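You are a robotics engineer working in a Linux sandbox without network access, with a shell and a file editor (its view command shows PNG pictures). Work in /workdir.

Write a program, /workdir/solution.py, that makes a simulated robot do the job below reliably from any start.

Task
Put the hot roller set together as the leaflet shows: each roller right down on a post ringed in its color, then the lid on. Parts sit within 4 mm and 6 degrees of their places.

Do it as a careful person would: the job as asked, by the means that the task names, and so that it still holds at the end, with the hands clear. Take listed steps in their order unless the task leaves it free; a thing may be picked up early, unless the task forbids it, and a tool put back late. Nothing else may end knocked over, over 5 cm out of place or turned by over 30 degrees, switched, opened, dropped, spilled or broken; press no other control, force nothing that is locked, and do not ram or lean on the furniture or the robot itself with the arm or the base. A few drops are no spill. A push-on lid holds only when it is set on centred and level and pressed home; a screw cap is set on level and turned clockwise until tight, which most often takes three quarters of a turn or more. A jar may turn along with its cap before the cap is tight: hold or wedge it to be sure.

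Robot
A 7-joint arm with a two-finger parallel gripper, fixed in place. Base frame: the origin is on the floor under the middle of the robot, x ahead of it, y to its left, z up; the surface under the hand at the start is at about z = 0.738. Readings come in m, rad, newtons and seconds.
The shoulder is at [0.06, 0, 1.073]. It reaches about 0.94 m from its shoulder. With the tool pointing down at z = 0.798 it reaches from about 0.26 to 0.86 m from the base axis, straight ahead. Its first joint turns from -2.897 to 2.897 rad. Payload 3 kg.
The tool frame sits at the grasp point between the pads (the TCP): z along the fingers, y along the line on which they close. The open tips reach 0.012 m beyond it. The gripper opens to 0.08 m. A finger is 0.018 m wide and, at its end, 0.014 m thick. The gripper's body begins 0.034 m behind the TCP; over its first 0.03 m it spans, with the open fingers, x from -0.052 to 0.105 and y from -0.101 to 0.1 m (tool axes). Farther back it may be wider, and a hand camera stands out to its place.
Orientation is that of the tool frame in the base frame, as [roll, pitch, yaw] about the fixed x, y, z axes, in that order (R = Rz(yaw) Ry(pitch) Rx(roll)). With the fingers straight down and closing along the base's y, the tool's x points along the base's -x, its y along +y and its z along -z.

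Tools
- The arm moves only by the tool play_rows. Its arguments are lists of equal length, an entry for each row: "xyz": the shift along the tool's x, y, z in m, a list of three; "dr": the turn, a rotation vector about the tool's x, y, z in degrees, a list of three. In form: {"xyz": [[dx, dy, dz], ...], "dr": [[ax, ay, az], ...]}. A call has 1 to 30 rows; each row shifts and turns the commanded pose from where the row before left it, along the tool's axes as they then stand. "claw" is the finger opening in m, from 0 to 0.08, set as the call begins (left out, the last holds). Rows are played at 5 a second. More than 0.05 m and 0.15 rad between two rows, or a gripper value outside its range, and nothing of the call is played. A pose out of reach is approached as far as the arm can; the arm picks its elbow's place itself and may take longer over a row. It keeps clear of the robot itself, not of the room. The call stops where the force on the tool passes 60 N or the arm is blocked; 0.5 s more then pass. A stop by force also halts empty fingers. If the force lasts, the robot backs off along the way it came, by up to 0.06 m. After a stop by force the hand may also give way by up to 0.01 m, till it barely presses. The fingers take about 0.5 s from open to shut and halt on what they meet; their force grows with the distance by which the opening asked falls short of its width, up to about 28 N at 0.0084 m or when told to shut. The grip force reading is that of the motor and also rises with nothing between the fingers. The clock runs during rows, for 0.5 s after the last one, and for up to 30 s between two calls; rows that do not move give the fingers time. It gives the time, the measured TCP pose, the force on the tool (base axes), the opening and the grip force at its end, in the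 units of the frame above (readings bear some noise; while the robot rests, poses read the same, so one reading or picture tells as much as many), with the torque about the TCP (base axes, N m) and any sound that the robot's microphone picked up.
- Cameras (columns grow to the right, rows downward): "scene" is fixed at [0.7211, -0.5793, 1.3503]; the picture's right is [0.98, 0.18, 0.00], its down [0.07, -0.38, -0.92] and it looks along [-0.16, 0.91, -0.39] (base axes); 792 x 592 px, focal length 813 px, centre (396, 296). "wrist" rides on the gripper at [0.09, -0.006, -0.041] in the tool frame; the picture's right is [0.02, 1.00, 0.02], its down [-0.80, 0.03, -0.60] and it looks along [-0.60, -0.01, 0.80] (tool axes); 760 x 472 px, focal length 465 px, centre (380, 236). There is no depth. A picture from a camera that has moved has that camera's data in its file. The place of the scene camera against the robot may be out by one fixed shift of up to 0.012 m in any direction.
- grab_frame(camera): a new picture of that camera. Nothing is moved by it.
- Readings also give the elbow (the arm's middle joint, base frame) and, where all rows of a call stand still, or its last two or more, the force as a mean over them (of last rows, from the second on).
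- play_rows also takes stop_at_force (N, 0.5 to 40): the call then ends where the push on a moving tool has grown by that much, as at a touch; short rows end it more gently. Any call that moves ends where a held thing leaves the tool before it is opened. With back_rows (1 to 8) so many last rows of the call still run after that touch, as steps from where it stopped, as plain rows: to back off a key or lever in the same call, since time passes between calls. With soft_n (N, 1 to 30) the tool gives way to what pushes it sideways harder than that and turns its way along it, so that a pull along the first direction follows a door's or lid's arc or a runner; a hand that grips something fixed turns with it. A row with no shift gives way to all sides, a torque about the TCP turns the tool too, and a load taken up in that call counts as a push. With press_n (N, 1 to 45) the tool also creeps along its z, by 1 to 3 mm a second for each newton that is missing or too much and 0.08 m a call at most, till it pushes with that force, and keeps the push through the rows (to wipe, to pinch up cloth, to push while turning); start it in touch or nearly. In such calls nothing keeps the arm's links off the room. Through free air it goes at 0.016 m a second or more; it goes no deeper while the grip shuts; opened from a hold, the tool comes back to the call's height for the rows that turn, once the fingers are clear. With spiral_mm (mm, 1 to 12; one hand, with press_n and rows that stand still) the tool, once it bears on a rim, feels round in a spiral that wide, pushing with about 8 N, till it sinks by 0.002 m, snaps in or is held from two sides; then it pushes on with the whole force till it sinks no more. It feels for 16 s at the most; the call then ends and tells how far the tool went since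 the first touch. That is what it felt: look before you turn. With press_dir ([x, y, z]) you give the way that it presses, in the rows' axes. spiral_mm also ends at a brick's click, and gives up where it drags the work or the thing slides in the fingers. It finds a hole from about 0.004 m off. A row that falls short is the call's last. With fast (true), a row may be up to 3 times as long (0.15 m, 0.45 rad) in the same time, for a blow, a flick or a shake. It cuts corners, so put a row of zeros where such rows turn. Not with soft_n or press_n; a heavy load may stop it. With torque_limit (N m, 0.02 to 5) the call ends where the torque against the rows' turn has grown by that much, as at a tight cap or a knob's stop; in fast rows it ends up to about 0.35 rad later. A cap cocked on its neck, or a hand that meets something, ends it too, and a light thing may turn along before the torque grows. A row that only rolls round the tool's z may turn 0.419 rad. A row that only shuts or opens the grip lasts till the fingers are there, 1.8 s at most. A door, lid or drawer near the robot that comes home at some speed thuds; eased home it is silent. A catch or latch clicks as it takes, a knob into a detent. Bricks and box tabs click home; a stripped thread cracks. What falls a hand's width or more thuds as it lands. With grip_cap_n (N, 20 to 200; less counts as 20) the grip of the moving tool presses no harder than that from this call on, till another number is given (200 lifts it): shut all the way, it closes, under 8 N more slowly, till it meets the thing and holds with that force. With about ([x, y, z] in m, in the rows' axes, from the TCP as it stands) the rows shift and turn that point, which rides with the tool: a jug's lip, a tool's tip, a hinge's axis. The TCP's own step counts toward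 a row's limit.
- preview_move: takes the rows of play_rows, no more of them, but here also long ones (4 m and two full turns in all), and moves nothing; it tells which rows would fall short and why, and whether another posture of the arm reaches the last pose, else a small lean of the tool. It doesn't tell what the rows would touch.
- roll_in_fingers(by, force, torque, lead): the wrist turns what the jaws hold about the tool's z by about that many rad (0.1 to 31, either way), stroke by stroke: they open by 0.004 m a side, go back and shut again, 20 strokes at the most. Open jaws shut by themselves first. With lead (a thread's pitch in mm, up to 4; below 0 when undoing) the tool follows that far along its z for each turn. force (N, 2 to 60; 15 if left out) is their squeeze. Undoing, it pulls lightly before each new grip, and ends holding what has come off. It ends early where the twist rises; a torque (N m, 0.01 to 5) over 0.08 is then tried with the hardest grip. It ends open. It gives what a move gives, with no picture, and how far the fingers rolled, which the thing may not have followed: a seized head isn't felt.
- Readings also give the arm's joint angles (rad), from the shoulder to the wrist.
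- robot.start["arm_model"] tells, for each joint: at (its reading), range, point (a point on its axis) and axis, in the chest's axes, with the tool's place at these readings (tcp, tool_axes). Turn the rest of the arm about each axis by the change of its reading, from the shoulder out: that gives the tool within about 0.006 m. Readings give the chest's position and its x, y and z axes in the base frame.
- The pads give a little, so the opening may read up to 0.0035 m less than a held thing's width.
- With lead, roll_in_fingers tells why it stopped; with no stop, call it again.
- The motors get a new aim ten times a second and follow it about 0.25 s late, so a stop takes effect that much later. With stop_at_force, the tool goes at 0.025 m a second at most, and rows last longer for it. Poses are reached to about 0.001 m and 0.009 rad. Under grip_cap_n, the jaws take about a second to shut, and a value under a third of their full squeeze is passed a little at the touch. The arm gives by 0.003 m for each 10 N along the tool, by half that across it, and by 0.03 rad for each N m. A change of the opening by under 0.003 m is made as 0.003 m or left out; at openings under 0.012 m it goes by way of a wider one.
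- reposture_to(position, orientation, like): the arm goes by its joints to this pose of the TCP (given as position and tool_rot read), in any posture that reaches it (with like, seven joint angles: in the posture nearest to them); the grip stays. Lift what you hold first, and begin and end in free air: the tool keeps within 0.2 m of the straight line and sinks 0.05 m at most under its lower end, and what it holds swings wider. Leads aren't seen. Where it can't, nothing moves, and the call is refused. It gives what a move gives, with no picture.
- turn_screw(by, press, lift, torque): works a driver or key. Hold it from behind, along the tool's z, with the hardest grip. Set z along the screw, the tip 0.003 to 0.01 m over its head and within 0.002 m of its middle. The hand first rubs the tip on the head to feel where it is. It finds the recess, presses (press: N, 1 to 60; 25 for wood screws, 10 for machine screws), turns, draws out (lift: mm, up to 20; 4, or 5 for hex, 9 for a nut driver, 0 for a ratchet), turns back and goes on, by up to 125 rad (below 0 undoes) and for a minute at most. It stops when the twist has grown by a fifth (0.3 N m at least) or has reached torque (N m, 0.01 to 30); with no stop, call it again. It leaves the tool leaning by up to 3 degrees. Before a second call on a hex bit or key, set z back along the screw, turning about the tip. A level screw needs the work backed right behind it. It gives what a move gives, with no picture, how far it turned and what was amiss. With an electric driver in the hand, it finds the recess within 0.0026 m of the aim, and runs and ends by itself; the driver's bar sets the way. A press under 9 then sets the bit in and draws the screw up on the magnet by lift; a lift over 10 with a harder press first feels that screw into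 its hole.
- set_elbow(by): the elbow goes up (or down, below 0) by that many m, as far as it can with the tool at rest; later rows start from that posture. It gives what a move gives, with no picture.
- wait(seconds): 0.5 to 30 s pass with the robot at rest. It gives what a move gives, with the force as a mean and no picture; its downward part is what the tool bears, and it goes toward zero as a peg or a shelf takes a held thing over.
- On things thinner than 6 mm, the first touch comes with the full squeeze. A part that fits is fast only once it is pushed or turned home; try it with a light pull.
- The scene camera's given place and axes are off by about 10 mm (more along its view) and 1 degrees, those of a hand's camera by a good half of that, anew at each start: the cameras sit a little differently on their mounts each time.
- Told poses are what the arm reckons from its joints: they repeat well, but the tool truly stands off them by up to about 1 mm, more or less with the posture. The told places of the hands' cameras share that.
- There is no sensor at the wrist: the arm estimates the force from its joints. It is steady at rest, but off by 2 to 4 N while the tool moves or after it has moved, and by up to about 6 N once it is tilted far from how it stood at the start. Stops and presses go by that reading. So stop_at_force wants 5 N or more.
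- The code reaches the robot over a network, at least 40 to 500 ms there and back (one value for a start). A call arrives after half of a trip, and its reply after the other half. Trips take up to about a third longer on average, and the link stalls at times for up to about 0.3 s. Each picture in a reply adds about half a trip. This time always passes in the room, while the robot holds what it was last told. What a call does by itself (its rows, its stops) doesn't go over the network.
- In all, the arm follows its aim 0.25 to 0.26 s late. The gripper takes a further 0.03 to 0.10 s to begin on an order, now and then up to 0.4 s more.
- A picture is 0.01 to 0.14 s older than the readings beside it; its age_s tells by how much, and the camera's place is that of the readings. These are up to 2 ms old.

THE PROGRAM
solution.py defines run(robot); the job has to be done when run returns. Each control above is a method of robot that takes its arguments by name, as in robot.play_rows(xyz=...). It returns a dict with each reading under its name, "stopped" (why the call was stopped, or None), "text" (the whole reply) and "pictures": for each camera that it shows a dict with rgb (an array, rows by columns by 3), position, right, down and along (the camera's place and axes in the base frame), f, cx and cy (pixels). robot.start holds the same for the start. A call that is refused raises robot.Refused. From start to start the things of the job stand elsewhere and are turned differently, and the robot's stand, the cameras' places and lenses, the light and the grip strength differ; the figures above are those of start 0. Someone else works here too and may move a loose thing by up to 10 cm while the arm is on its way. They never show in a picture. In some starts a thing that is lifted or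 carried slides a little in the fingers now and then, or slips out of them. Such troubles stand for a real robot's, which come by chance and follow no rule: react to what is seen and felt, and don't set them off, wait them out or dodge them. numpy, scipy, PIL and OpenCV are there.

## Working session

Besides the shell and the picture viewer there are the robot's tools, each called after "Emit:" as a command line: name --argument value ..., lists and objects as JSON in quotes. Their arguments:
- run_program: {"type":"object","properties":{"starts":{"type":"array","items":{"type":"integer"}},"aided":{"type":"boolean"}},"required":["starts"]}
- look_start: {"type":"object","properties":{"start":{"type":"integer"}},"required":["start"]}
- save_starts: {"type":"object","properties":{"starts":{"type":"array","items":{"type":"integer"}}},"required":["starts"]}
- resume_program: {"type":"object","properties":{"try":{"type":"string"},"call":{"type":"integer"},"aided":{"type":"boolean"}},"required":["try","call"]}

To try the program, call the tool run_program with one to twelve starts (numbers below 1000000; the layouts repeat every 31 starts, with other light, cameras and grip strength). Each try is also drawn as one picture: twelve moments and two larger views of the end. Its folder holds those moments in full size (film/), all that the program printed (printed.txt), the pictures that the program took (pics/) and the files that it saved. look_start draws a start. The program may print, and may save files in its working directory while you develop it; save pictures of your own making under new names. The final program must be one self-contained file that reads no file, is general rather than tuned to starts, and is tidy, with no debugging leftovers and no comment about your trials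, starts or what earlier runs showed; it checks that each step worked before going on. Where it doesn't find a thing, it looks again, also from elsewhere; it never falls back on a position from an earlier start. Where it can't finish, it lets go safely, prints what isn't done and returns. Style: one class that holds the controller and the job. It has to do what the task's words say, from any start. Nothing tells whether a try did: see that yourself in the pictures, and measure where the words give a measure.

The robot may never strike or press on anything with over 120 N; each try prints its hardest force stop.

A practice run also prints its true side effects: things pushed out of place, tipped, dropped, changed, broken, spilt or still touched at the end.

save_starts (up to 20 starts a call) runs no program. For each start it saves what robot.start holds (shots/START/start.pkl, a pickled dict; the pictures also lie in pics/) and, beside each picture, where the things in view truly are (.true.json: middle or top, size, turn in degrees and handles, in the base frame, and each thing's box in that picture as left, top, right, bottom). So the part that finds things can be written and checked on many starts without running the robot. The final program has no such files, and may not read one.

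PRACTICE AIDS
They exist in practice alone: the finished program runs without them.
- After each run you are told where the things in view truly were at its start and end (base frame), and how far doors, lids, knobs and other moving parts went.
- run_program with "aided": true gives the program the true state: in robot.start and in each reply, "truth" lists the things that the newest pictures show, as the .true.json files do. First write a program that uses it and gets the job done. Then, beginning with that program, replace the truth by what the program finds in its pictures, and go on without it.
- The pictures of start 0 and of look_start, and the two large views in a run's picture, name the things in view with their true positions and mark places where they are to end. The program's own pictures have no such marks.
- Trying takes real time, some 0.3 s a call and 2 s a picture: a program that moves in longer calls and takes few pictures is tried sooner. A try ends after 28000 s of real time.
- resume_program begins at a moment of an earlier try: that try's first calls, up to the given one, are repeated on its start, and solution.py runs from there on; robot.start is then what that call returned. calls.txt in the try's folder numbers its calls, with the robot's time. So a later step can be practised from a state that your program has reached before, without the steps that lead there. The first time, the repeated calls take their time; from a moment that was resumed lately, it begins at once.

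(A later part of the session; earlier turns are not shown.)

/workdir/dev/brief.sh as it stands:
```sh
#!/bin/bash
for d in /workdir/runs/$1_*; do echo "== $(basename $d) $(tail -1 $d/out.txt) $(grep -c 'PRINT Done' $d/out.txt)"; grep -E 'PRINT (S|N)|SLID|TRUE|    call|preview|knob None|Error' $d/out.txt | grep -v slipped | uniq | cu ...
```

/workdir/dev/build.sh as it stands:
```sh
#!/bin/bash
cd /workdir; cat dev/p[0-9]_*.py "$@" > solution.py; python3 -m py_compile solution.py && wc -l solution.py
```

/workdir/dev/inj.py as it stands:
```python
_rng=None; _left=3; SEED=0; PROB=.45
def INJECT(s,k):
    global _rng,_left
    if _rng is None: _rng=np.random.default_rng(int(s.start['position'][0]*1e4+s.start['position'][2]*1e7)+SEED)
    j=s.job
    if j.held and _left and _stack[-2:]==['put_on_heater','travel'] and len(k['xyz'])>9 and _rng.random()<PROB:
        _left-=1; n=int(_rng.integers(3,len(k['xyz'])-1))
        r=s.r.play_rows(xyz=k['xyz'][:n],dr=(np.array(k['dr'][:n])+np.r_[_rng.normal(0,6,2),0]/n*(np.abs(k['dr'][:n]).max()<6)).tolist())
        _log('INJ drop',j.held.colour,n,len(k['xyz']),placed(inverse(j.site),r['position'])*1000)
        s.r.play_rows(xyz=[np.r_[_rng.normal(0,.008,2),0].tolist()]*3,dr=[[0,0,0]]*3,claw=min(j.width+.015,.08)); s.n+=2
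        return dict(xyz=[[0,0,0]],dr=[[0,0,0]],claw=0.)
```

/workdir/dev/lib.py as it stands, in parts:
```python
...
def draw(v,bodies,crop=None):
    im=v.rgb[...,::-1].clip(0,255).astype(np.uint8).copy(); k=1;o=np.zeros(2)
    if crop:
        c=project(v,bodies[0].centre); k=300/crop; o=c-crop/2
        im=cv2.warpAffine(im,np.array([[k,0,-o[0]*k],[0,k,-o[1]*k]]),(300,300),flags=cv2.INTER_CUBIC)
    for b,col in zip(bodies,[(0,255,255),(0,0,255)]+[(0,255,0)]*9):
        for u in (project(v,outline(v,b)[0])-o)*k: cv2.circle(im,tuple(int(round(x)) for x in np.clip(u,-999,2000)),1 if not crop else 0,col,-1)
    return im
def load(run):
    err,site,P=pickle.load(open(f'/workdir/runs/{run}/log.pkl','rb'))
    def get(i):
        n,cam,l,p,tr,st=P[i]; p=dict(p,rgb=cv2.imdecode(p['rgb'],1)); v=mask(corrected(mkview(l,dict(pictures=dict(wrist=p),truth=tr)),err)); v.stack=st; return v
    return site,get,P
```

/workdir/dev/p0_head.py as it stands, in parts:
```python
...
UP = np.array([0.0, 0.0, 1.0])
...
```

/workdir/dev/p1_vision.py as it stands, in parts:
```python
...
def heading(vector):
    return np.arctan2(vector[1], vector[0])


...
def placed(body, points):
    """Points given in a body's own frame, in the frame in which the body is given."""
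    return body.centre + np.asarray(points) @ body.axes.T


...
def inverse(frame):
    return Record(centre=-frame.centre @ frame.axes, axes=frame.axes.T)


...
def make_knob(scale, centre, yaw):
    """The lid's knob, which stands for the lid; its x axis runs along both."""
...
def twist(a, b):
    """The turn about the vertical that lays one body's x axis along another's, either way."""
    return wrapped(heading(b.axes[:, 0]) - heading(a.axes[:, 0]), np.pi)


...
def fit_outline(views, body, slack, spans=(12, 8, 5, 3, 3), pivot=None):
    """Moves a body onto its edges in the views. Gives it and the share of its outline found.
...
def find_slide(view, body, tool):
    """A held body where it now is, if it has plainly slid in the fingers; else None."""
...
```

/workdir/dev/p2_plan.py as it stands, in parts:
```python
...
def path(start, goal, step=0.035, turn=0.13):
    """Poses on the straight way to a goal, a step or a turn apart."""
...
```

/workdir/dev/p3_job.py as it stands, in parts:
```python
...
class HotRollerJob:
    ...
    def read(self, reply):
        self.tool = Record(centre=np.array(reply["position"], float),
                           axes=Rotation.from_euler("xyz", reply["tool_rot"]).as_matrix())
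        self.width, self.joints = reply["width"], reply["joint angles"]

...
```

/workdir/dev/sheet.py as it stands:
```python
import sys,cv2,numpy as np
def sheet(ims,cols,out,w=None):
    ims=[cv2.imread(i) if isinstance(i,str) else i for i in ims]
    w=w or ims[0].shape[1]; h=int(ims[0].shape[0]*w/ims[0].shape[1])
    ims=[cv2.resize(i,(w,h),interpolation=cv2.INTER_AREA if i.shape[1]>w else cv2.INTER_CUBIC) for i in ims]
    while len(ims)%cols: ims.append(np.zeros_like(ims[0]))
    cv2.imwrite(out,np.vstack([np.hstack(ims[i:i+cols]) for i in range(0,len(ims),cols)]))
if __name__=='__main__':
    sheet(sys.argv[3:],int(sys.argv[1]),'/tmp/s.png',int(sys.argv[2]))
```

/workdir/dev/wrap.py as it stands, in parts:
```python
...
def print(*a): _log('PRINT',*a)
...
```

Emit:
run_program --starts '[105,113,117,118,121]' --aided true

```text
start 105: the program ran to its end; ended at 328 s after 184 calls; force stops 0; side effects: none; picture: runs/016_start105/film.png
truly, at the start (base frame, m): small pink roller middle [0.585, -0.119, 0.784], turned 105.0 degrees; small pink roller middle [0.681, -0.224, 0.784], turned 120.0 degrees; medium teal roller middle [0.786, -0.218, 0.784], turned 139.0 degrees; medium teal roller middle [0.698, -0.091, 0.784], turned -141.0 degrees; large purple roller middle [0.584, -0.22, 0.784], turned -158.0 degrees; large purple roller middle [0.769, -0.14, 0.784], turned -118.0 degrees; heater lid middle [0.691, 0.277, 0.802], turned 178.0 degrees; roller heater middle [0.679, 0.054, 0.799], turned -88.0 degrees; roller board middle [0.689, 0.054, 0.75], turned -88.0 degrees
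truly, at the end (base frame, m): small pink roller middle [0.648, 0.109, 0.831], turned 105.0 degrees; small pink roller middle [0.708, 0.111, 0.831], turned 135.0 degrees; medium teal roller middle [0.65, 0.059, 0.831], turned 124.0 degrees; medium teal roller middle [0.71, 0.06, 0.831], turned -156.0 degrees; large purple roller middle [0.65, 0.001, 0.831], turned -94.0 degrees; large purple roller middle [0.711, 0.003, 0.831], turned -149.0 degrees; heater lid middle [0.68, 0.054, 0.84], turned 91.0 degrees; roller heater middle [0.679, 0.054, 0.799], turned -88.0 degrees; roller board middle [0.689, 0.054, 0.75], turned -88.0 degrees; roller leaflet middle [0.959, 0.027, 0.88], turned -89.0 degrees

start 113: the program ran to its end; ended at 511 s after 257 calls; force stops 0; side effects: none; picture: runs/016_start113/film.png
truly, at the start (base frame, m): small pink roller middle [0.561, 0.001, 0.774], turned -105.0 degrees; small pink roller middle [0.658, -0.148, 0.774], turned -73.0 degrees; medium teal roller middle [0.765, -0.1, 0.774], turned -35.0 degrees; medium teal roller middle [0.666, -0.034, 0.774], turned 97.0 degrees; large purple roller middle [0.571, -0.153, 0.774], turned -8.0 degrees; large purple roller middle [0.762, -0.039, 0.774], turned 99.0 degrees; heater lid middle [0.605, 0.416, 0.792], turned 141.0 degrees; coral towel middle [0.672, -0.397, 0.759], its own corners [[0.618, -0.289, 0.743], [0.592, -0.401, 0.744], [0.587, -0.521, 0.745], [0.652, -0.304, 0.78]], 29% lying open
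truly, at the end (base frame, m): small pink roller middle [0.604, 0.191, 0.821], turned -75.0 degrees; small pink roller middle [0.664, 0.198, 0.821], turned -59.0 degrees; medium teal roller middle [0.61, 0.141, 0.821], turned 36.0 degrees; medium teal roller middle [0.67, 0.148, 0.821], turned 95.0 degrees; large purple roller middle [0.617, 0.083, 0.821], turned 53.0 degrees; large purple roller middle [0.677, 0.089, 0.821], turned 55.0 degrees; heater lid middle [0.64, 0.139, 0.831], turned 97.0 degrees; roller heater middle [0.64, 0.138, 0.789], turned -83.0 degrees; roller board middle [0.65, 0.14, 0.74], turned -83.0 degrees; roller leaflet middle [0.914, 0.213, 0.87], turned -83.0 degrees

start 117: the program ran to its end; ended at 294 s after 163 calls; force stops 0; side effects: none; picture: runs/016_start117/film.png
truly, at the start (base frame, m): small pink roller middle [0.522, 0.399, 0.784], turned -154.0 degrees; small pink roller middle [0.7, 0.328, 0.784], turned -93.0 degrees; medium teal roller middle [0.784, 0.374, 0.784], turned 32.0 degrees; medium teal roller middle [0.624, 0.413, 0.784], turned -146.0 degrees; large purple roller middle [0.62, 0.307, 0.784], turned 18.0 degrees; large purple roller middle [0.653, 0.509, 0.784], turned 133.0 degrees; heater lid middle [0.315, 0.678, 0.802], turned 51.0 degrees
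truly, at the end (base frame, m): small pink roller middle [0.469, 0.608, 0.832], turned 161.0 degrees; small pink roller middle [0.426, 0.565, 0.832], turned -93.0 degrees; medium teal roller middle [0.506, 0.573, 0.832], turned 92.0 degrees; medium teal roller middle [0.463, 0.529, 0.832], turned 168.0 degrees; large purple roller middle [0.506, 0.487, 0.832], turned -13.0 degrees; large purple roller middle [0.549, 0.531, 0.832], turned 105.0 degrees; heater lid middle [0.489, 0.546, 0.842], turned 136.0 degrees; roller heater middle [0.488, 0.546, 0.8], turned -44.0 degrees; roller board middle [0.495, 0.553, 0.75], turned -44.0 degrees; roller leaflet middle [0.663, 0.769, 0.879], turned -43.0 degrees

start 118: the program ran to its end; ended at 261 s after 163 calls; force stops 0; side effects: none; picture: runs/016_start118/film.png
truly, at the start (base frame, m): small pink roller middle [0.599, -0.105, 0.782], turned -50.0 degrees; small pink roller middle [0.671, -0.2, 0.782], turned -39.0 degrees; medium teal roller middle [0.729, -0.226, 0.782], turned 72.0 degrees; medium teal roller middle [0.671, -0.089, 0.782], turned -154.0 degrees; large purple roller middle [0.587, -0.201, 0.782], turned -135.0 degrees; large purple roller middle [0.749, -0.076, 0.782], turned -113.0 degrees; heater lid middle [0.609, 0.306, 0.8], turned 9.0 degrees
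truly, at the end (base frame, m): small pink roller middle [0.63, 0.131, 0.829], turned -51.0 degrees; small pink roller middle [0.69, 0.129, 0.829], turned -68.0 degrees; medium teal roller middle [0.688, 0.079, 0.829], turned 27.0 degrees; medium teal roller middle [0.629, 0.081, 0.829], turned -169.0 degrees; large purple roller middle [0.627, 0.023, 0.829], turned -165.0 degrees; large purple roller middle [0.687, 0.02, 0.829], turned -143.0 degrees; heater lid middle [0.658, 0.074, 0.838], turned 89.0 degrees; roller heater middle [0.658, 0.074, 0.797], turned -92.0 degrees; roller board middle [0.668, 0.074, 0.748], turned -92.0 degrees; roller leaflet middle [0.938, 0.006, 0.878], turned -92.0 degrees

start 121: the program ran to its end; ended at 438 s after 235 calls; force stops 0; side effects: none; picture: runs/016_start121/film.png
truly, at the start (base frame, m): small pink roller middle [0.549, 0.057, 0.769], turned -129.0 degrees; small pink roller middle [0.684, -0.107, 0.769], turned 75.0 degrees; medium teal roller middle [0.748, -0.149, 0.769], turned -48.0 degrees; medium teal roller middle [0.679, 0.05, 0.769], turned -13.0 degrees; large purple roller middle [0.57, -0.075, 0.769], turned -41.0 degrees; large purple roller middle [0.783, -0.009, 0.769], turned 41.0 degrees; heater lid middle [0.627, 0.43, 0.786], turned 144.0 degrees; coral towel middle [0.638, -0.345, 0.754], its own corners [[0.593, -0.234, 0.738], [0.559, -0.343, 0.739], [0.544, -0.463, 0.74], [0.626, -0.252, 0.775]], 29% lying open; roller heater middle [0.649, 0.19, 0.783], turned -88.0 degrees
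truly, at the end (base frame, m): small pink roller middle [0.617, 0.244, 0.814], turned -127.0 degrees; small pink roller middle [0.676, 0.247, 0.814], turned 45.0 degrees; medium teal roller middle [0.62, 0.195, 0.814], turned -78.0 degrees; medium teal roller middle [0.678, 0.198, 0.814], turned -28.0 degrees; large purple roller middle [0.622, 0.137, 0.814], turned 19.0 degrees; large purple roller middle [0.681, 0.14, 0.814], turned 9.0 degrees; heater lid middle [0.65, 0.189, 0.824], turned -88.0 degrees; roller heater middle [0.649, 0.19, 0.783], turned -88.0 degrees; roller board middle [0.658, 0.191, 0.735], turned -88.0 degrees; roller leaflet middle [0.928, 0.211, 0.865], turned -88.0 degrees
```

```bash
cd /workdir && dev/brief.sh 016 12; grep -h -A3 'plan grip k[^0]' runs/016*/out.txt | grep -v 'k-0 ' | grep -E 'plan g' | cut -c1-170
```

```text
== 016_start105 cpu 18 time 328 calls 184 pics 55 1
PRINT Setback: it is no longer where it was seen.
== 016_start113 cpu 28 time 511 calls 257 pics 82 1
68/p21 t126 check_hold SLID [0.5 0.2 3.3] [-0.1  0.2  0. ] TRUE [1.1 0.3 3. ] tilt 0
PRINT Setback: it is no longer where it was seen.
== 016_start117 cpu 15 time 294 calls 163 pics 47 1
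== 016_start118 cpu 16 time 261 calls 163 pics 47 1
== 016_start121 cpu 23 time 437 calls 235 pics 73 1
PRINT Setback: it is no longer where it was seen.
    call 173 318.3 row 5: the held thing left the tool;  0.0  ['put_on_heater', 'travel'] [-238.6  -11.7  170.4]
    call 197 363.0 row 4: the held thing left the tool;  0.0  ['put_on_heater', 'travel'] [-243.7  -11.7  160.2]
110/p36 t204 plan grip k110 [192.2   2.8  16.5] lean [ 0.  20.3] psi -19 cost 0.39; grip k110 [ 100.  -208.7   10.4] lean [ 0. 20.] psi 5 cost 0.13
147/p50 t285 plan grip k60 [ 101.3 -209.3   11.1] lean [  0.  -29.7] psi 5 cost 0.27; grip k60 [  99.2 -200.    34.4] lean [-0. 60.] psi 95 cost 1.04
77/p22 t137 plan grip k-10 [331.6  84.9  45.7] lean [ -0. -10.] psi 3 cost 0.04; grip k-10 [-5.5 31.4 94.4] lean [  0. -10.] psi 128 cost 0.15
```

```bash
cd /workdir && sed -i 's/_left=3; SEED=0; PROB=.45/_left=2; SEED=1; PROB=.35/' dev/inj.py && dev/build.sh dev/wrap.py dev/inj.py
```

```text
1468 solution.py
```

Emit:
run_program --starts '[1,8,11,16,19,23,24,26]' --aided true

```text
start 1: the program ran to its end; ended at 547 s after 284 calls; force stops 0; side effects: none; picture: runs/017_start1/film.png
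truly, at the start (base frame, m): small pink roller middle [0.558, 0.359, 0.779], turned 38.0 degrees; small pink roller middle [0.697, 0.324, 0.779], turned -178.0 degrees; medium teal roller middle [0.791, 0.341, 0.779], turned -110.0 degrees; medium teal roller middle [0.615, 0.447, 0.779], turned -70.0 degrees; large purple roller middle [0.634, 0.268, 0.779], turned 97.0 degrees; large purple roller middle [0.668, 0.469, 0.779], turned -167.0 degrees; heater lid middle [0.32, 0.671, 0.796], turned 32.0 degrees; roller heater middle [0.493, 0.509, 0.793], turned -46.0 degrees; roller board middle [0.5, 0.515, 0.746], turned -46.0 degrees
truly, at the end (base frame, m): small pink roller middle [0.434, 0.528, 0.824], turned 38.0 degrees; small pink roller middle [0.476, 0.569, 0.824], turned -66.0 degrees; medium teal roller middle [0.51, 0.533, 0.824], turned -62.0 degrees; medium teal roller middle [0.468, 0.493, 0.824], turned -145.0 degrees; large purple roller middle [0.508, 0.452, 0.824], turned 67.0 degrees; large purple roller middle [0.55, 0.493, 0.824], turned -122.0 degrees; heater lid middle [0.493, 0.508, 0.833], turned -46.0 degrees; roller heater middle [0.493, 0.509, 0.793], turned -46.0 degrees; roller board middle [0.5, 0.515, 0.746], turned -46.0 degrees; roller leaflet middle [0.718, 0.689, 0.875], turned -46.0 degrees

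start 8: the program ran to its end; ended at 611 s after 339 calls; force stops 0; side effects: none; picture: runs/017_start8/film.png
truly, at the start (base frame, m): small pink roller middle [0.446, 0.403, 0.785], turned -84.0 degrees; small pink roller middle [0.597, 0.359, 0.785], turned -179.0 degrees; medium teal roller middle [0.646, 0.453, 0.785], turned -12.0 degrees; medium teal roller middle [0.509, 0.468, 0.785], turned -22.0 degrees; large purple roller middle [0.513, 0.297, 0.785], turned 49.0 degrees; large purple roller middle [0.619, 0.494, 0.785], turned 168.0 degrees; heater lid middle [0.203, 0.76, 0.803], turned 134.0 degrees; roller heater middle [0.405, 0.582, 0.801], turned -47.0 degrees
truly, at the end (base frame, m): small pink roller middle [0.344, 0.604, 0.833], turned -133.0 degrees; small pink roller middle [0.389, 0.646, 0.833], turned 151.0 degrees; medium teal roller middle [0.424, 0.607, 0.833], turned -114.0 degrees; medium teal roller middle [0.379, 0.566, 0.833], turned -36.0 degrees; large purple roller middle [0.419, 0.522, 0.833], turned 18.0 degrees; large purple roller middle [0.464, 0.563, 0.833], turned -145.0 degrees; heater lid middle [0.407, 0.581, 0.843], turned 133.0 degrees; roller heater middle [0.405, 0.582, 0.801], turned -47.0 degrees; roller board middle [0.412, 0.589, 0.751], turned -47.0 degrees; roller leaflet middle [0.618, 0.758, 0.88], turned -49.0 degrees

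start 11: the program ran to its end; ended at 399 s after 243 calls; force stops 0; side effects: none; picture: runs/017_start11/film.png
truly, at the start (base frame, m): small pink roller middle [0.576, 0.271, 0.778], turned 125.0 degrees; small pink roller middle [0.749, 0.246, 0.778], turned -171.0 degrees; medium teal roller middle [0.792, 0.266, 0.778], turned 17.0 degrees; medium teal roller middle [0.641, 0.346, 0.778], turned 170.0 degrees; large purple roller middle [0.635, 0.194, 0.778], turned 155.0 degrees; large purple roller middle [0.717, 0.352, 0.778], turned 35.0 degrees; heater lid middle [0.39, 0.7, 0.796], turned -15.0 degrees; roller heater middle [0.538, 0.455, 0.793], turned -51.0 degrees; roller board middle [0.546, 0.461, 0.743], turned -51.0 degrees
truly, at the end (base frame, m): small pink roller middle [0.479, 0.481, 0.826], turned 125.0 degrees; small pink roller middle [0.527, 0.52, 0.826], turned 174.0 degrees; medium teal roller middle [0.559, 0.479, 0.826], turned 0.0 degrees; medium teal roller middle [0.511, 0.441, 0.826], turned 110.0 degrees; large purple roller middle [0.596, 0.432, 0.826], turned 140.0 degrees; large purple roller middle [0.548, 0.393, 0.826], turned -45.0 degrees; heater lid middle [0.538, 0.456, 0.836], turned -51.0 degrees; roller heater middle [0.539, 0.455, 0.793], turned -51.0 degrees; roller board middle [0.546, 0.461, 0.743], turned -51.0 degrees; roller leaflet middle [0.756, 0.63, 0.873], turned -51.0 degrees

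start 16: the program ran to its end; ended at 608 s after 327 calls; force stops 0; side effects: none; picture: runs/017_start16/film.png
truly, at the start (base frame, m): small pink roller middle [0.495, 0.351, 0.781], turned 166.0 degrees; small pink roller middle [0.638, 0.298, 0.781], turned -45.0 degrees; medium teal roller middle [0.725, 0.374, 0.781], turned 156.0 degrees; medium teal roller middle [0.558, 0.398, 0.781], turned -107.0 degrees; large purple roller middle [0.579, 0.305, 0.781], turned 47.0 degrees; large purple roller middle [0.624, 0.51, 0.781], turned -172.0 degrees; heater lid middle [0.266, 0.779, 0.799], turned -112.0 degrees
truly, at the end (base frame, m): small pink roller middle [0.445, 0.596, 0.828], turned -149.0 degrees; small pink roller middle [0.399, 0.556, 0.828], turned -45.0 degrees; medium teal roller middle [0.478, 0.558, 0.828], turned -144.0 degrees; medium teal roller middle [0.432, 0.517, 0.828], turned -77.0 degrees; large purple roller middle [0.516, 0.513, 0.828], turned 16.0 degrees; large purple roller middle [0.469, 0.473, 0.828], turned -100.0 degrees; heater lid middle [0.459, 0.533, 0.838], turned -49.0 degrees; roller heater middle [0.459, 0.533, 0.797], turned -49.0 degrees; roller board middle [0.466, 0.539, 0.747], turned -49.0 degrees; roller leaflet middle [0.684, 0.701, 0.877], turned -48.0 degrees

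start 19: the program ran to its end; ended at 514 s after 275 calls; force stops 0; side effects: none; picture: runs/017_start19/film.png
truly, at the start (base frame, m): small pink roller middle [0.486, 0.44, 0.767], turned 65.0 degrees; small pink roller middle [0.646, 0.408, 0.767], turned 126.0 degrees; medium teal roller middle [0.701, 0.485, 0.767], turned 35.0 degrees; medium teal roller middle [0.535, 0.491, 0.767], turned -179.0 degrees; large purple roller middle [0.565, 0.378, 0.767], turned -104.0 degrees; large purple roller middle [0.627, 0.544, 0.767], turned -47.0 degrees; heater lid middle [0.218, 0.761, 0.783], turned 48.0 degrees
truly, at the end (base frame, m): small pink roller middle [0.399, 0.67, 0.811], turned 103.0 degrees; small pink roller middle [0.359, 0.629, 0.811], turned 170.0 degrees; medium teal roller middle [0.433, 0.636, 0.811], turned 50.0 degrees; medium teal roller middle [0.394, 0.595, 0.811], turned 15.0 degrees; large purple roller middle [0.434, 0.556, 0.811], turned -45.0 degrees; large purple roller middle [0.473, 0.597, 0.811], turned -2.0 degrees; heater lid middle [0.418, 0.611, 0.821], turned 135.0 degrees; roller heater middle [0.417, 0.611, 0.781], turned -44.0 degrees; roller board middle [0.424, 0.618, 0.734], turned -44.0 degrees; roller leaflet middle [0.567, 0.85, 0.864], turned -43.0 degrees

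start 23: the program ran to its end; ended at 486 s after 287 calls; force stops 0; side effects: none; picture: runs/017_start23/film.png
truly, at the start (base frame, m): small pink roller middle [0.585, 0.064, 0.771], turned 72.0 degrees; small pink roller middle [0.716, -0.108, 0.771], turned 151.0 degrees; medium teal roller middle [0.765, -0.066, 0.771], turned -121.0 degrees; medium teal roller middle [0.676, 0.022, 0.771], turned -37.0 degrees; large purple roller middle [0.583, -0.095, 0.771], turned -100.0 degrees; large purple roller middle [0.77, 0.021, 0.771], turned 96.0 degrees; heater lid middle [0.629, 0.418, 0.788], turned -10.0 degrees; roller heater middle [0.667, 0.199, 0.786], turned -85.0 degrees; roller board middle [0.677, 0.2, 0.736], turned -85.0 degrees
truly, at the end (base frame, m): small pink roller middle [0.632, 0.253, 0.818], turned 101.0 degrees; small pink roller middle [0.693, 0.259, 0.818], turned 150.0 degrees; medium teal roller middle [0.697, 0.208, 0.818], turned -13.0 degrees; medium teal roller middle [0.637, 0.202, 0.818], turned -36.0 degrees; large purple roller middle [0.642, 0.144, 0.818], turned -40.0 degrees; large purple roller middle [0.704, 0.149, 0.818], turned -77.0 degrees; heater lid middle [0.668, 0.199, 0.828], turned -85.0 degrees; roller heater middle [0.667, 0.199, 0.786], turned -84.0 degrees; roller board middle [0.677, 0.2, 0.736], turned -85.0 degrees; roller leaflet middle [0.934, 0.189, 0.866], turned -84.0 degrees

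start 24: the program ran to its end; ended at 425 s after 255 calls; force stops 0; side effects: none; picture: runs/017_start24/film.png
truly, at the start (base frame, m): small pink roller middle [0.522, 0.399, 0.784], turned -154.0 degrees; small pink roller middle [0.7, 0.328, 0.784], turned -93.0 degrees; medium teal roller middle [0.784, 0.374, 0.784], turned 32.0 degrees; medium teal roller middle [0.624, 0.413, 0.784], turned -146.0 degrees; large purple roller middle [0.62, 0.307, 0.784], turned 18.0 degrees; large purple roller middle [0.653, 0.509, 0.784], turned 133.0 degrees; heater lid middle [0.315, 0.678, 0.802], turned 51.0 degrees
truly, at the end (base frame, m): small pink roller middle [0.468, 0.609, 0.832], turned 44.0 degrees; small pink roller middle [0.426, 0.565, 0.832], turned -93.0 degrees; medium teal roller middle [0.505, 0.572, 0.832], turned 92.0 degrees; medium teal roller middle [0.463, 0.529, 0.832], turned 168.0 degrees; large purple roller middle [0.505, 0.487, 0.832], turned -13.0 degrees; large purple roller middle [0.548, 0.53, 0.832], turned 104.0 degrees; heater lid middle [0.488, 0.546, 0.842], turned 136.0 degrees; roller heater middle [0.488, 0.546, 0.8], turned -44.0 degrees; roller board middle [0.495, 0.553, 0.75], turned -44.0 degrees; roller leaflet middle [0.663, 0.769, 0.879], turned -43.0 degrees

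start 26: the program ran to its end; ended at 630 s after 380 calls; force stops 0; side effects: none; picture: runs/017_start26/film.png
truly, at the start (base frame, m): small pink roller middle [0.513, 0.309, 0.784], turned -87.0 degrees; small pink roller middle [0.7, 0.258, 0.784], turned -131.0 degrees; medium teal roller middle [0.786, 0.311, 0.784], turned 160.0 degrees; medium teal roller middle [0.616, 0.391, 0.784], turned 167.0 degrees; large purple roller middle [0.624, 0.183, 0.784], turned 166.0 degrees; large purple roller middle [0.695, 0.386, 0.784], turned -73.0 degrees; heater lid middle [0.314, 0.713, 0.801], turned -139.0 degrees
truly, at the end (base frame, m): small pink roller middle [0.435, 0.496, 0.831], turned -44.0 degrees; small pink roller middle [0.479, 0.54, 0.831], turned 19.0 degrees; medium teal roller middle [0.471, 0.46, 0.831], turned 179.0 degrees; medium teal roller middle [0.515, 0.503, 0.831], turned 149.0 degrees; large purple roller middle [0.514, 0.418, 0.831], turned 154.0 degrees; large purple roller middle [0.557, 0.461, 0.831], turned -104.0 degrees; heater lid middle [0.498, 0.478, 0.841], turned 135.0 degrees; roller heater middle [0.497, 0.477, 0.799], turned -45.0 degrees; roller board middle [0.504, 0.484, 0.749], turned -45.0 degrees; roller leaflet middle [0.701, 0.676, 0.879], turned -46.0 degrees
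```

```bash
cd /workdir && sed -i 's/SLID|TRUE/INJ|SLID|TRUE/' dev/brief.sh; dev/brief.sh 017 12 | cut -c1-130
```

```text
== 017_start1 cpu 31 time 546 calls 284 pics 89 1
INJ drop pink 12 16 [ 10.6  27.3 107.5]
INJ drop teal 14 16 [ -6.9  30.4 101.1]
    call 248 477.5 row 3: the held thing left the tool;  0.0  ['put_on_heater', 'travel'] [-238.4  -12.8  135. ]
== 017_start11 cpu 24 time 399 calls 243 pics 77 1
INJ drop purple 10 13 [ 74.3  37.7 128.4]
INJ drop purple 3 26 [217.8  24.6  61.2]
== 017_start16 cpu 39 time 608 calls 327 pics 103 1
INJ drop teal 6 11 [ 95.2 -16.6 123.4]
155/p50 t288 check_hold SLID [0.  0.5 3.2] [-0.2  0.   0. ] TRUE [ 1.6 -0.7  3.2] tilt 0
INJ drop purple 7 12 [ 90.3  69.5 127.1]
    call 273 514.3  0.0479 {'out of reach, approached as far as the arm can': 'row 7 (row 7: joint 1 at its end (1 is at the shoul
== 017_start19 cpu 31 time 513 calls 275 pics 89 1
INJ drop pink 12 14 [-53.8  27.1 134.6]
INJ drop teal 9 12 [ 21.6 -23.7 106.2]
== 017_start23 cpu 32 time 486 calls 287 pics 89 1
INJ drop teal 3 19 [277.2  74.   95.2]
INJ drop purple 9 13 [ 92.3  46.3 126.6]
== 017_start24 cpu 28 time 425 calls 255 pics 78 1
INJ drop pink 5 13 [101.4 -66.5 128.1]
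== 017_start26 cpu 43 time 630 calls 380 pics 128 1
INJ drop pink 13 17 [  7.3  23.4 117.1]
    call 82 126.2 row 7: the held thing left the tool;  0.0  ['set_down', 'lower'] [   0.1 -183.9   84.7]
    preview 149 would fall short: row 2, 3 (row 2: the arm is stretched; short by 0.01 m and 0.052 rad; another posture of the arm
PRINT Setback: it is no longer where it was seen.
INJ drop teal 9 17 [172.6  33.4 128.6]
339/p114 t561 check_hold  TRUE [-1.6 -0.7  2.7] tilt 0
367/p123 t605 check_hold  TRUE [ 0.2  0.1 -2.8] tilt 0
== 017_start8 cpu 36 time 610 calls 339 pics 110 1
INJ drop pink 11 13 [-54.2 -31.7 152.7]
63/p24 t110 check_hold SLID [-0.1 -0.3  3.5] [ 0. -0. -0.] TRUE [-0.1  0.   3. ] tilt 0
INJ drop teal 5 14 [218.3  81.3 124.6]
326/p105 t587 check_hold SLID [-0.2 -0.   5.6] [ 0.  -0.1  0. ] TRUE [1.6 0.8 2.9] tilt 0
```

```bash
cd /workdir && grep -n -B9 -A6 'joint 1 at' runs/017_start16/out.txt | cut -c1-330; grep -c reposture runs/01[237]*/out.txt | tr '\n' ' ' | sed 's/runs\///g; s/\/out.txt//g'; grep -h 'refused' runs/01*/out.txt | sort | uniq -c | cut -c1-200
```

```text
81-248/p79 t456 inspect purple; [ 105.2 -198.5  -27.5]
82-248/p79 t456 locate_rollers purple [250.9 -56.6  31.4]; purple [ 103.6 -199.4   13.9] axis [   0.5 -100.     0. ]
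83-252/p81 t466 sight_knob knob [-313.2   15.2   88.8] yaw -62.5
84-256/p83 t474 sight_knob knob [-313.2   15.2   88.8] yaw -62.5
85-256/p83 t474 locate_lid knob [-313.2   15.2   88.8] yaw -62.5; False
86-258/p83 t474 plan grip k-45 [ 103.7 -208.2   13.9] lean [-0. 45.] psi 175 cost 0.66; grip k-45 [ 52.4 -30.3  87.6] lean [  0. -45.] psi 41 cost 0.78
87-262/p84 t490 lower 0.3; [-0.5, 0.8, 1.6]
88-263/p84 t491 pick [6.3 0.  6.6]; 35.8
89-270/p85 t509 lower -0.1; [0.5, 1.0, 2.9]
90:    call 273 514.3  0.0479 {'out of reach, approached as far as the arm can': 'row 7 (row 7: joint 1 at its end (1 is at the shoulder); short by 0.004 m and 0.052 rad)'} ['check_posts', 'travel'] [ 27.  -18.8 180.3]
91-    reposture 274 [2.861, -1.154, -1.627, 1.848, -1.176, 1.234, -0.021] [1.117, 0.328, -0.257, 1.927, 0.269, 0.778, -0.85] 4.0 None [ 0.2  0.1 -0.2]
92-277/p87 t522 check_posts {0, 1, 2, 3, 5}; heater [458.4 534.  797.5] yaw -49.1 s 1.010
93-279/p88 t526 locate_rollers purple [250.7 -57.5  31.9]
94-281/p88 t526 plan grip k0 [250.7 -57.5  46.7] lean [0. 0.] psi -1 cost 0.01; grip k0 [52.4 30.3 93.6] lean [0. 0.] psi -48 cost 0.11
95-284/p89 t532 lower -0.2; [0.7, -0.3, 1.5]
96-285/p89 t533 pick [ 0.1  0.  14.5]; 35.6
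012_start100:0 012_start101:0 012_start102:0 012_start103:0 012_start104:37 012_start105:1 012_start106:0 012_start107:0 012_start108:1 012_start109:0 012_start110:0 012_start111:0 013_start104:0 013_start112:0 013_start113:2 013_start114:0 013_start115:1 013_start116:1 013_start117:3 013_start118:0 013_start119:0 013_start120:0 013_start121:0 013_start122:0 017_start1:1 017_start11:0 017_start16:2 017_start19:1 017_start23:0 017_start24:0 017_start26:3 017_start8:3 
```

```bash
cd /workdir && cat > /tmp/a.py <<'E'
import sys,os; sys.path.insert(0,'dev')
from lib import *
site,get,P=load('017_start16')
for i in range(82,87): print(P[i][5],P[i][2]['joint angles'],P[i][2]['elbow'])
for d in sorted(glob.glob('runs/01[367]_*')):
    P=load(os.path.basename(d))[2]
    for i,p in enumerate(P):
        q=p[2]['joint angles']
        if abs(q[2])>.85: print(d[5:],i,p[5][-1:],q)
E
python3 /tmp/a.py; python3 -c "
import pickle;s=pickle.load(open('shots/1/start.pkl','rb'));print([j['range'] for j in (s['arm_model']['joints'] if 'joints' in s['arm_model'] else s['arm_model'])])"
```

```text
['locate_lid', 'sight_knob'] [1.148, 0.922, 0.284, 1.0, -0.241, 1.164, -0.611] [0.162, 0.283, 1.201]
['locate_lid', 'sight_knob'] [1.297, 0.906, 0.04, 1.0, -0.037, 1.157, 0.719] [0.1381, 0.2889, 1.2028]
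['pick'] [2.393, -0.969, -1.95, 2.67, -2.663, 0.794, -1.288] [0.316, -0.1329, 1.2269]
['put_on_heater', 'check_hold'] [2.697, -0.88, -1.951, 2.232, -0.689, 0.129, -0.503] [0.3299, -0.0441, 1.2509]
['check_posts'] [1.117, 0.328, -0.257, 1.927, 0.269, 0.778, -0.85] [0.1569, 0.1499, 1.3459]
016_start113 51 ['pick'] [1.644, -0.703, -2.004, 2.693, -2.41, 0.447, 1.663]
016_start113 52 ['check_hold'] [2.272, -0.237, -1.836, 2.536, -1.175, 1.454, -0.454]
017_start1 39 ['pick'] [2.138, 0.691, -0.986, 2.398, 0.199, 0.559, 1.813]
017_start1 40 ['check_hold'] [2.311, 0.419, -1.094, 2.386, -0.808, 0.984, -0.777]
017_start16 44 ['check_hold'] [0.045, 0.555, 1.178, 2.248, -1.223, 1.756, -0.403]
017_start16 84 ['pick'] [2.393, -0.969, -1.95, 2.67, -2.663, 0.794, -1.288]
017_start16 85 ['check_hold'] [2.697, -0.88, -1.951, 2.232, -0.689, 0.129, -0.503]
017_start26 55 ['pick'] [2.166, 0.668, -1.037, 2.482, 0.199, 0.504, 1.775]Traceback (most recent call last):
  File "<string>", line 2, in <module>
    import pickle;s=pickle.load(open('shots/1/start.pkl','rb'));print([j['range'] for j in (s['arm_model']['joints'] if 'joints' in s['arm_model'] else s['arm_model'])])
                                                                       ~^^^^^^^^^
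TypeError: string indices must be integers, not 'str'
```

```bash
cd /workdir && tail -14 runs/012_start105/out.txt | cut -c1-260; cat > dev/t11.py <<'E'
from lib import *
import os,re
ims=[]
for d in sorted(sum([glob.glob(f'runs/{a}*') for a in sys.argv[1:]],[])):
    H,get,P=load(os.path.basename(d)); txt=open(d+'/out.txt').read()
    for m in re.finditer(r'/p(\d+) t\d+ pick \[(.*?)\]; (1\d\.\d)',txt):
        i=int(m[1])+1
        if P[i][5][-1]!='check_hold': continue
        v=get(i); T=[x for x in v.truth if 'lid' in x['name']][0]
        k=make_knob(H.scale,placed(v.tool,np.array(m[2].split(),float)/1000),heading(v.tool.axes[:,0]))
        e=(placed(inverse(v.tool),T['centre'])-placed(inverse(v.tool),placed(k,-UP*.0396*H.scale)))*1000
        s=find_slide(v,k,v.tool)
        if s or abs(e).max()>2.5 or T['tilt']>1:
            b=s or k; e2=(placed(inverse(v.tool),T['centre'])-placed(inverse(v.tool),placed(b,-UP*.0396*H.scale)))*1000
            print(d[5:],i,'true',e,T['tilt'],'left',e2,'%.1f'%np.degrees(np.arccos(b.axes[2,2])),bool(s)); ims.append(draw(v,[k,b])[200:,200:560])
if ims: sheet(ims[:8],4,'/tmp/s.png',360)
E
python3 dev/t11.py 008 009 012 013 016 017
```

```text
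198/p60 t375 sight_knob knob [ -0.1   0.6 126.7] axis [ 7.8 10.1 99.2] yaw 2.7
198/p60 t375 locate_lid knob [ -0.1   0.6 126.7] axis [ 7.8 10.1 99.2] yaw 2.7; False
200/p60 t375 plan grip k1 [ -0.6   1.2 134. ] lean [-5.6 -5.2] psi -90 cost 0.29; grip k1 [  1.4   0.2 134. ] lean [ -0. -10.] psi 87 cost 0.16
203/p61 t382 lower 0.2; [0.8, -0.6, -0.6]
204/p61 t384 pick [ 0.4 -0.   8.2]; 16.0
207/p62 t386 check_hold  TRUE [-4.4  0.9 -1.3] tilt 5
210/p62 t393 lower 10.1; [-0.4, -1.5, -1.9]
    call 211 411.4  0.0154 {'the tool went since the first touch': [-0.0034, -0.0009, -0.0006]} ['put_on_heater'] [-0.2 -4.8 86.9]
212/p62 t413 lower -1.9; [1.1, 0.5, -1.6]
218/p64 t425 sight_knob knob [  0.1  -3.4 127.1] yaw -2.8
222/p66 t433 sight_knob knob [  0.3  -3.1 126.2] yaw -2.9
222/p66 t433 locate_lid knob [  0.3  -3.1 126.2] yaw -2.9; False
PRINT Done: all six rollers are down on their posts and the lid is on.
cpu 29 time 433 calls 222 pics 67
008_start14 42 true [ 0.4 -0.6  6.7] 0 left [ 0.4 -0.6  6.7] 0.0 False
008_start21 74 true [-0.1 -0.4  3.5] 1 left [ 0.  -0.3 -2.7] 0.1 True
009_start22 48 true [ 3.1 -0.2 -2. ] 0 left [ 3.1 -0.2 -2. ] 0.0 False
012_start105 62 true [-4.4  0.3 -1.3] 5 left [-4.4  0.3 -1.3] 0.0 False
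013_start115 46 true [ 0.9 -0.   4.5] 0 left [ 1.2 -0.2 -1.9] 0.1 True
013_start120 42 true [0.8 0.1 4.4] 0 left [ 0.7  0.  -0.8] 0.0 True
013_start121 70 true [ 0.2 -0.4  4.5] 0 left [ 0.1 -0.7 -1.8] 0.1 True
013_start122 42 true [0.5 0.2 5.9] 0 left [ 0.7  0.5 -1.5] 0.1 True
017_start26 123 true [-0.1 -0.1 -2.9] 0 left [-0.1 -0.1 -2.9] 0.0 False
017_start8 24 true [ 0.1 -0.   2.9] 0 left [ 0.2  0.2 -0.4] 0.0 True
017_start8 105 true [1.5 1.  2.9] 0 left [ 1.7  1.  -2.7] 0.1 True
```

View /tmp/s.png

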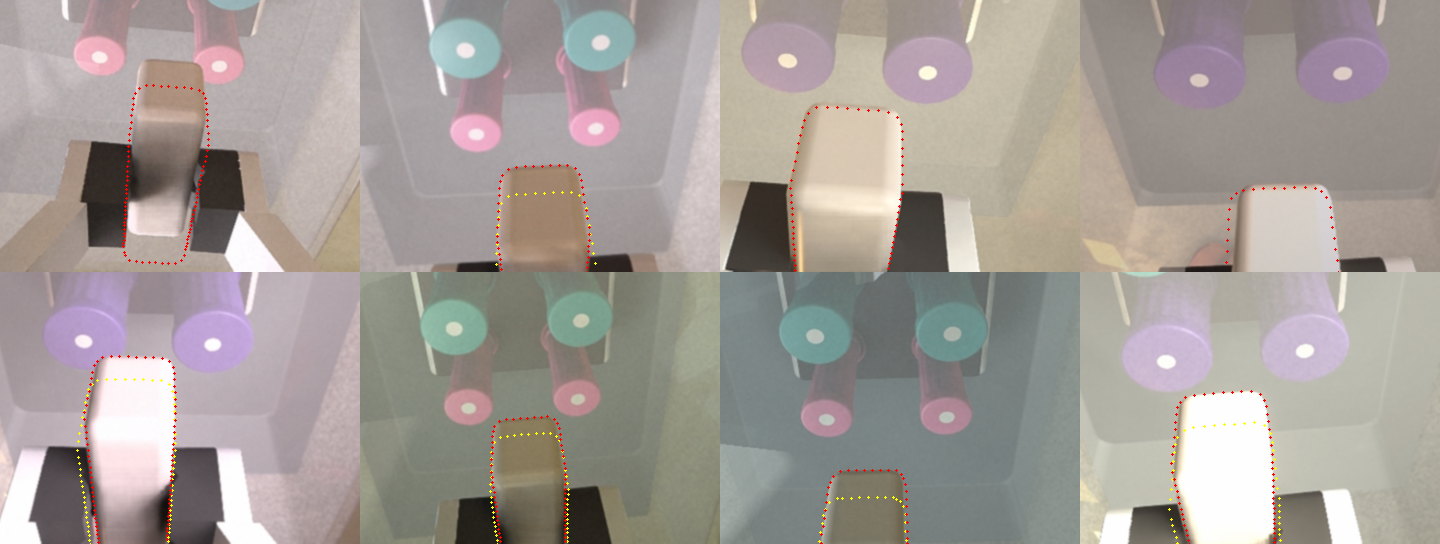

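```bash
cd /workdir && cat > dev/t12.py <<'E'
from lib import *
import os,re
ims=[];E=[]
for d in sorted(sum([glob.glob(f'runs/{a}*') for a in sys.argv[1:]],[])):
    H,get,P=load(os.path.basename(d)); txt=open(d+'/out.txt').read()
    for m in list(re.finditer(r'/p(\d+) t\d+ locate_lid',txt))[-5:]:
        i=int(m[1]); V=[get(i-1),get(i)]; T=[x for v in V for x in v.truth if 'lid' in x['name']][0]
        k=make_knob(H.scale,np.array(T['centre'])+UP*.0396*H.scale,np.radians(T['yaw']))
        R=[fit_outline(V,k,[.005]*3+[l,l,.2],spans=(8,8,6,4,3,3)) for l in(.003,.3)]
        t=np.degrees(np.arccos(R[1][0].axes[2,2])); e=(R[0][0].centre-k.centre)*1000; E.append([*e,R[0][1]*100,R[1][1]*100,t,np.degrees(twist(k,R[0][0]))])
        if R[1][1]>R[0][1]+.03 or R[0][1]<.8 or T['tilt']>0 or abs(e).max()>2: 
            print(d[5:],i,T['tilt'],np.array(E[-1])); 
            if R[1][1]>R[0][1]+.04 or R[0][1]<.76: ims+=[draw(v,[R[0][0],R[1][0]],190) for v in V]
print(len(E),np.mean(E,0),np.std(E,0))
if ims: sheet(ims[:12],6,'/tmp/s.png',250)
E
python3 dev/t12.py 008 009 012 013 016 017
```

```text
008_start17 45 17 [ 0.6 -0.3  1.9 70.  72.2 10.5  7.8]
008_start21 72 0 [-1.1 -1.  -2.1 97.8 97.8  1.5  0. ]
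008_start22 53 0 [ 0.5  0.6 -2.2 97.2 98.9 13.8  0.8]
008_start7 52 0 [-0.4  0.2 -1.3 91.1 95.   4.1  0.3]
009_start22 54 0 [-0.4 -0.1 -1.3 78.3 94.4  2.1  0.4]
012_start100 41 0 [-0.3 -0.5  1.2 89.4 93.3  1.   0.3]
012_start106 40 0 [ 1.2  0.6 -1.4 85.  92.2  0.4 -1.9]
012_start106 48 0 [ 0.7  0.7 -1.3 84.4 90.   0.3 -1. ]
012_start110 44 0 [-0.5  0.  -3.  83.9 91.1  2.5  0.1]
013_start121 30 0 [-0.5 -0.3 -0.9 92.8 97.2  2.   0.8]
016_start121 36 0 [-0.3 -0.3 -0.7 90.  94.4  1.4  0.9]
016_start121 72 0 [-1.  -0.6  0.4 93.3 97.2  5.6 -0.3]
017_start1 38 0 [-1.2 -0.4 -2.6 91.1 71.7  2.5  1.3]
017_start1 75 0 [-1.7 -0.3 -2.1 82.8 77.2  1.9  0.5]
017_start1 82 0 [-0.8 -0.3 -2.9 92.2 75.6  2.3  0.1]
017_start23 34 0 [ 0.7  0.2 -0.7 79.4 81.1  1.8  1.4]
017_start23 88 0 [-0.5  1.1 -0.7 92.2 97.2  3.9 -0.1]
017_start26 67 0 [-0.7  0.7 -2.4 95.  97.8  2.1  0.1]
017_start26 81 0 [-0.9  0.5 -2.1 91.1 97.2  4.1 -0.1]
017_start26 102 0 [-1.   0.4 -2.2 92.8 96.7  3.8 -0.1]
017_start26 121 0 [-0.9  0.7 -2.4 97.2 97.8  3.4  0. ]
017_start8 79 0 [-1.   0.2 -0.9 78.9 70.   2.3 -0.3]
017_start8 103 0 [-1.1  0.2 -1.  78.9 80.6  2.8 -0.3]
136 [-0.1  0.2 -0.6 93.3 93.2  3.4  0. ] [0.7 0.6 0.9 5.3 6.  2.2 0.8]
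```

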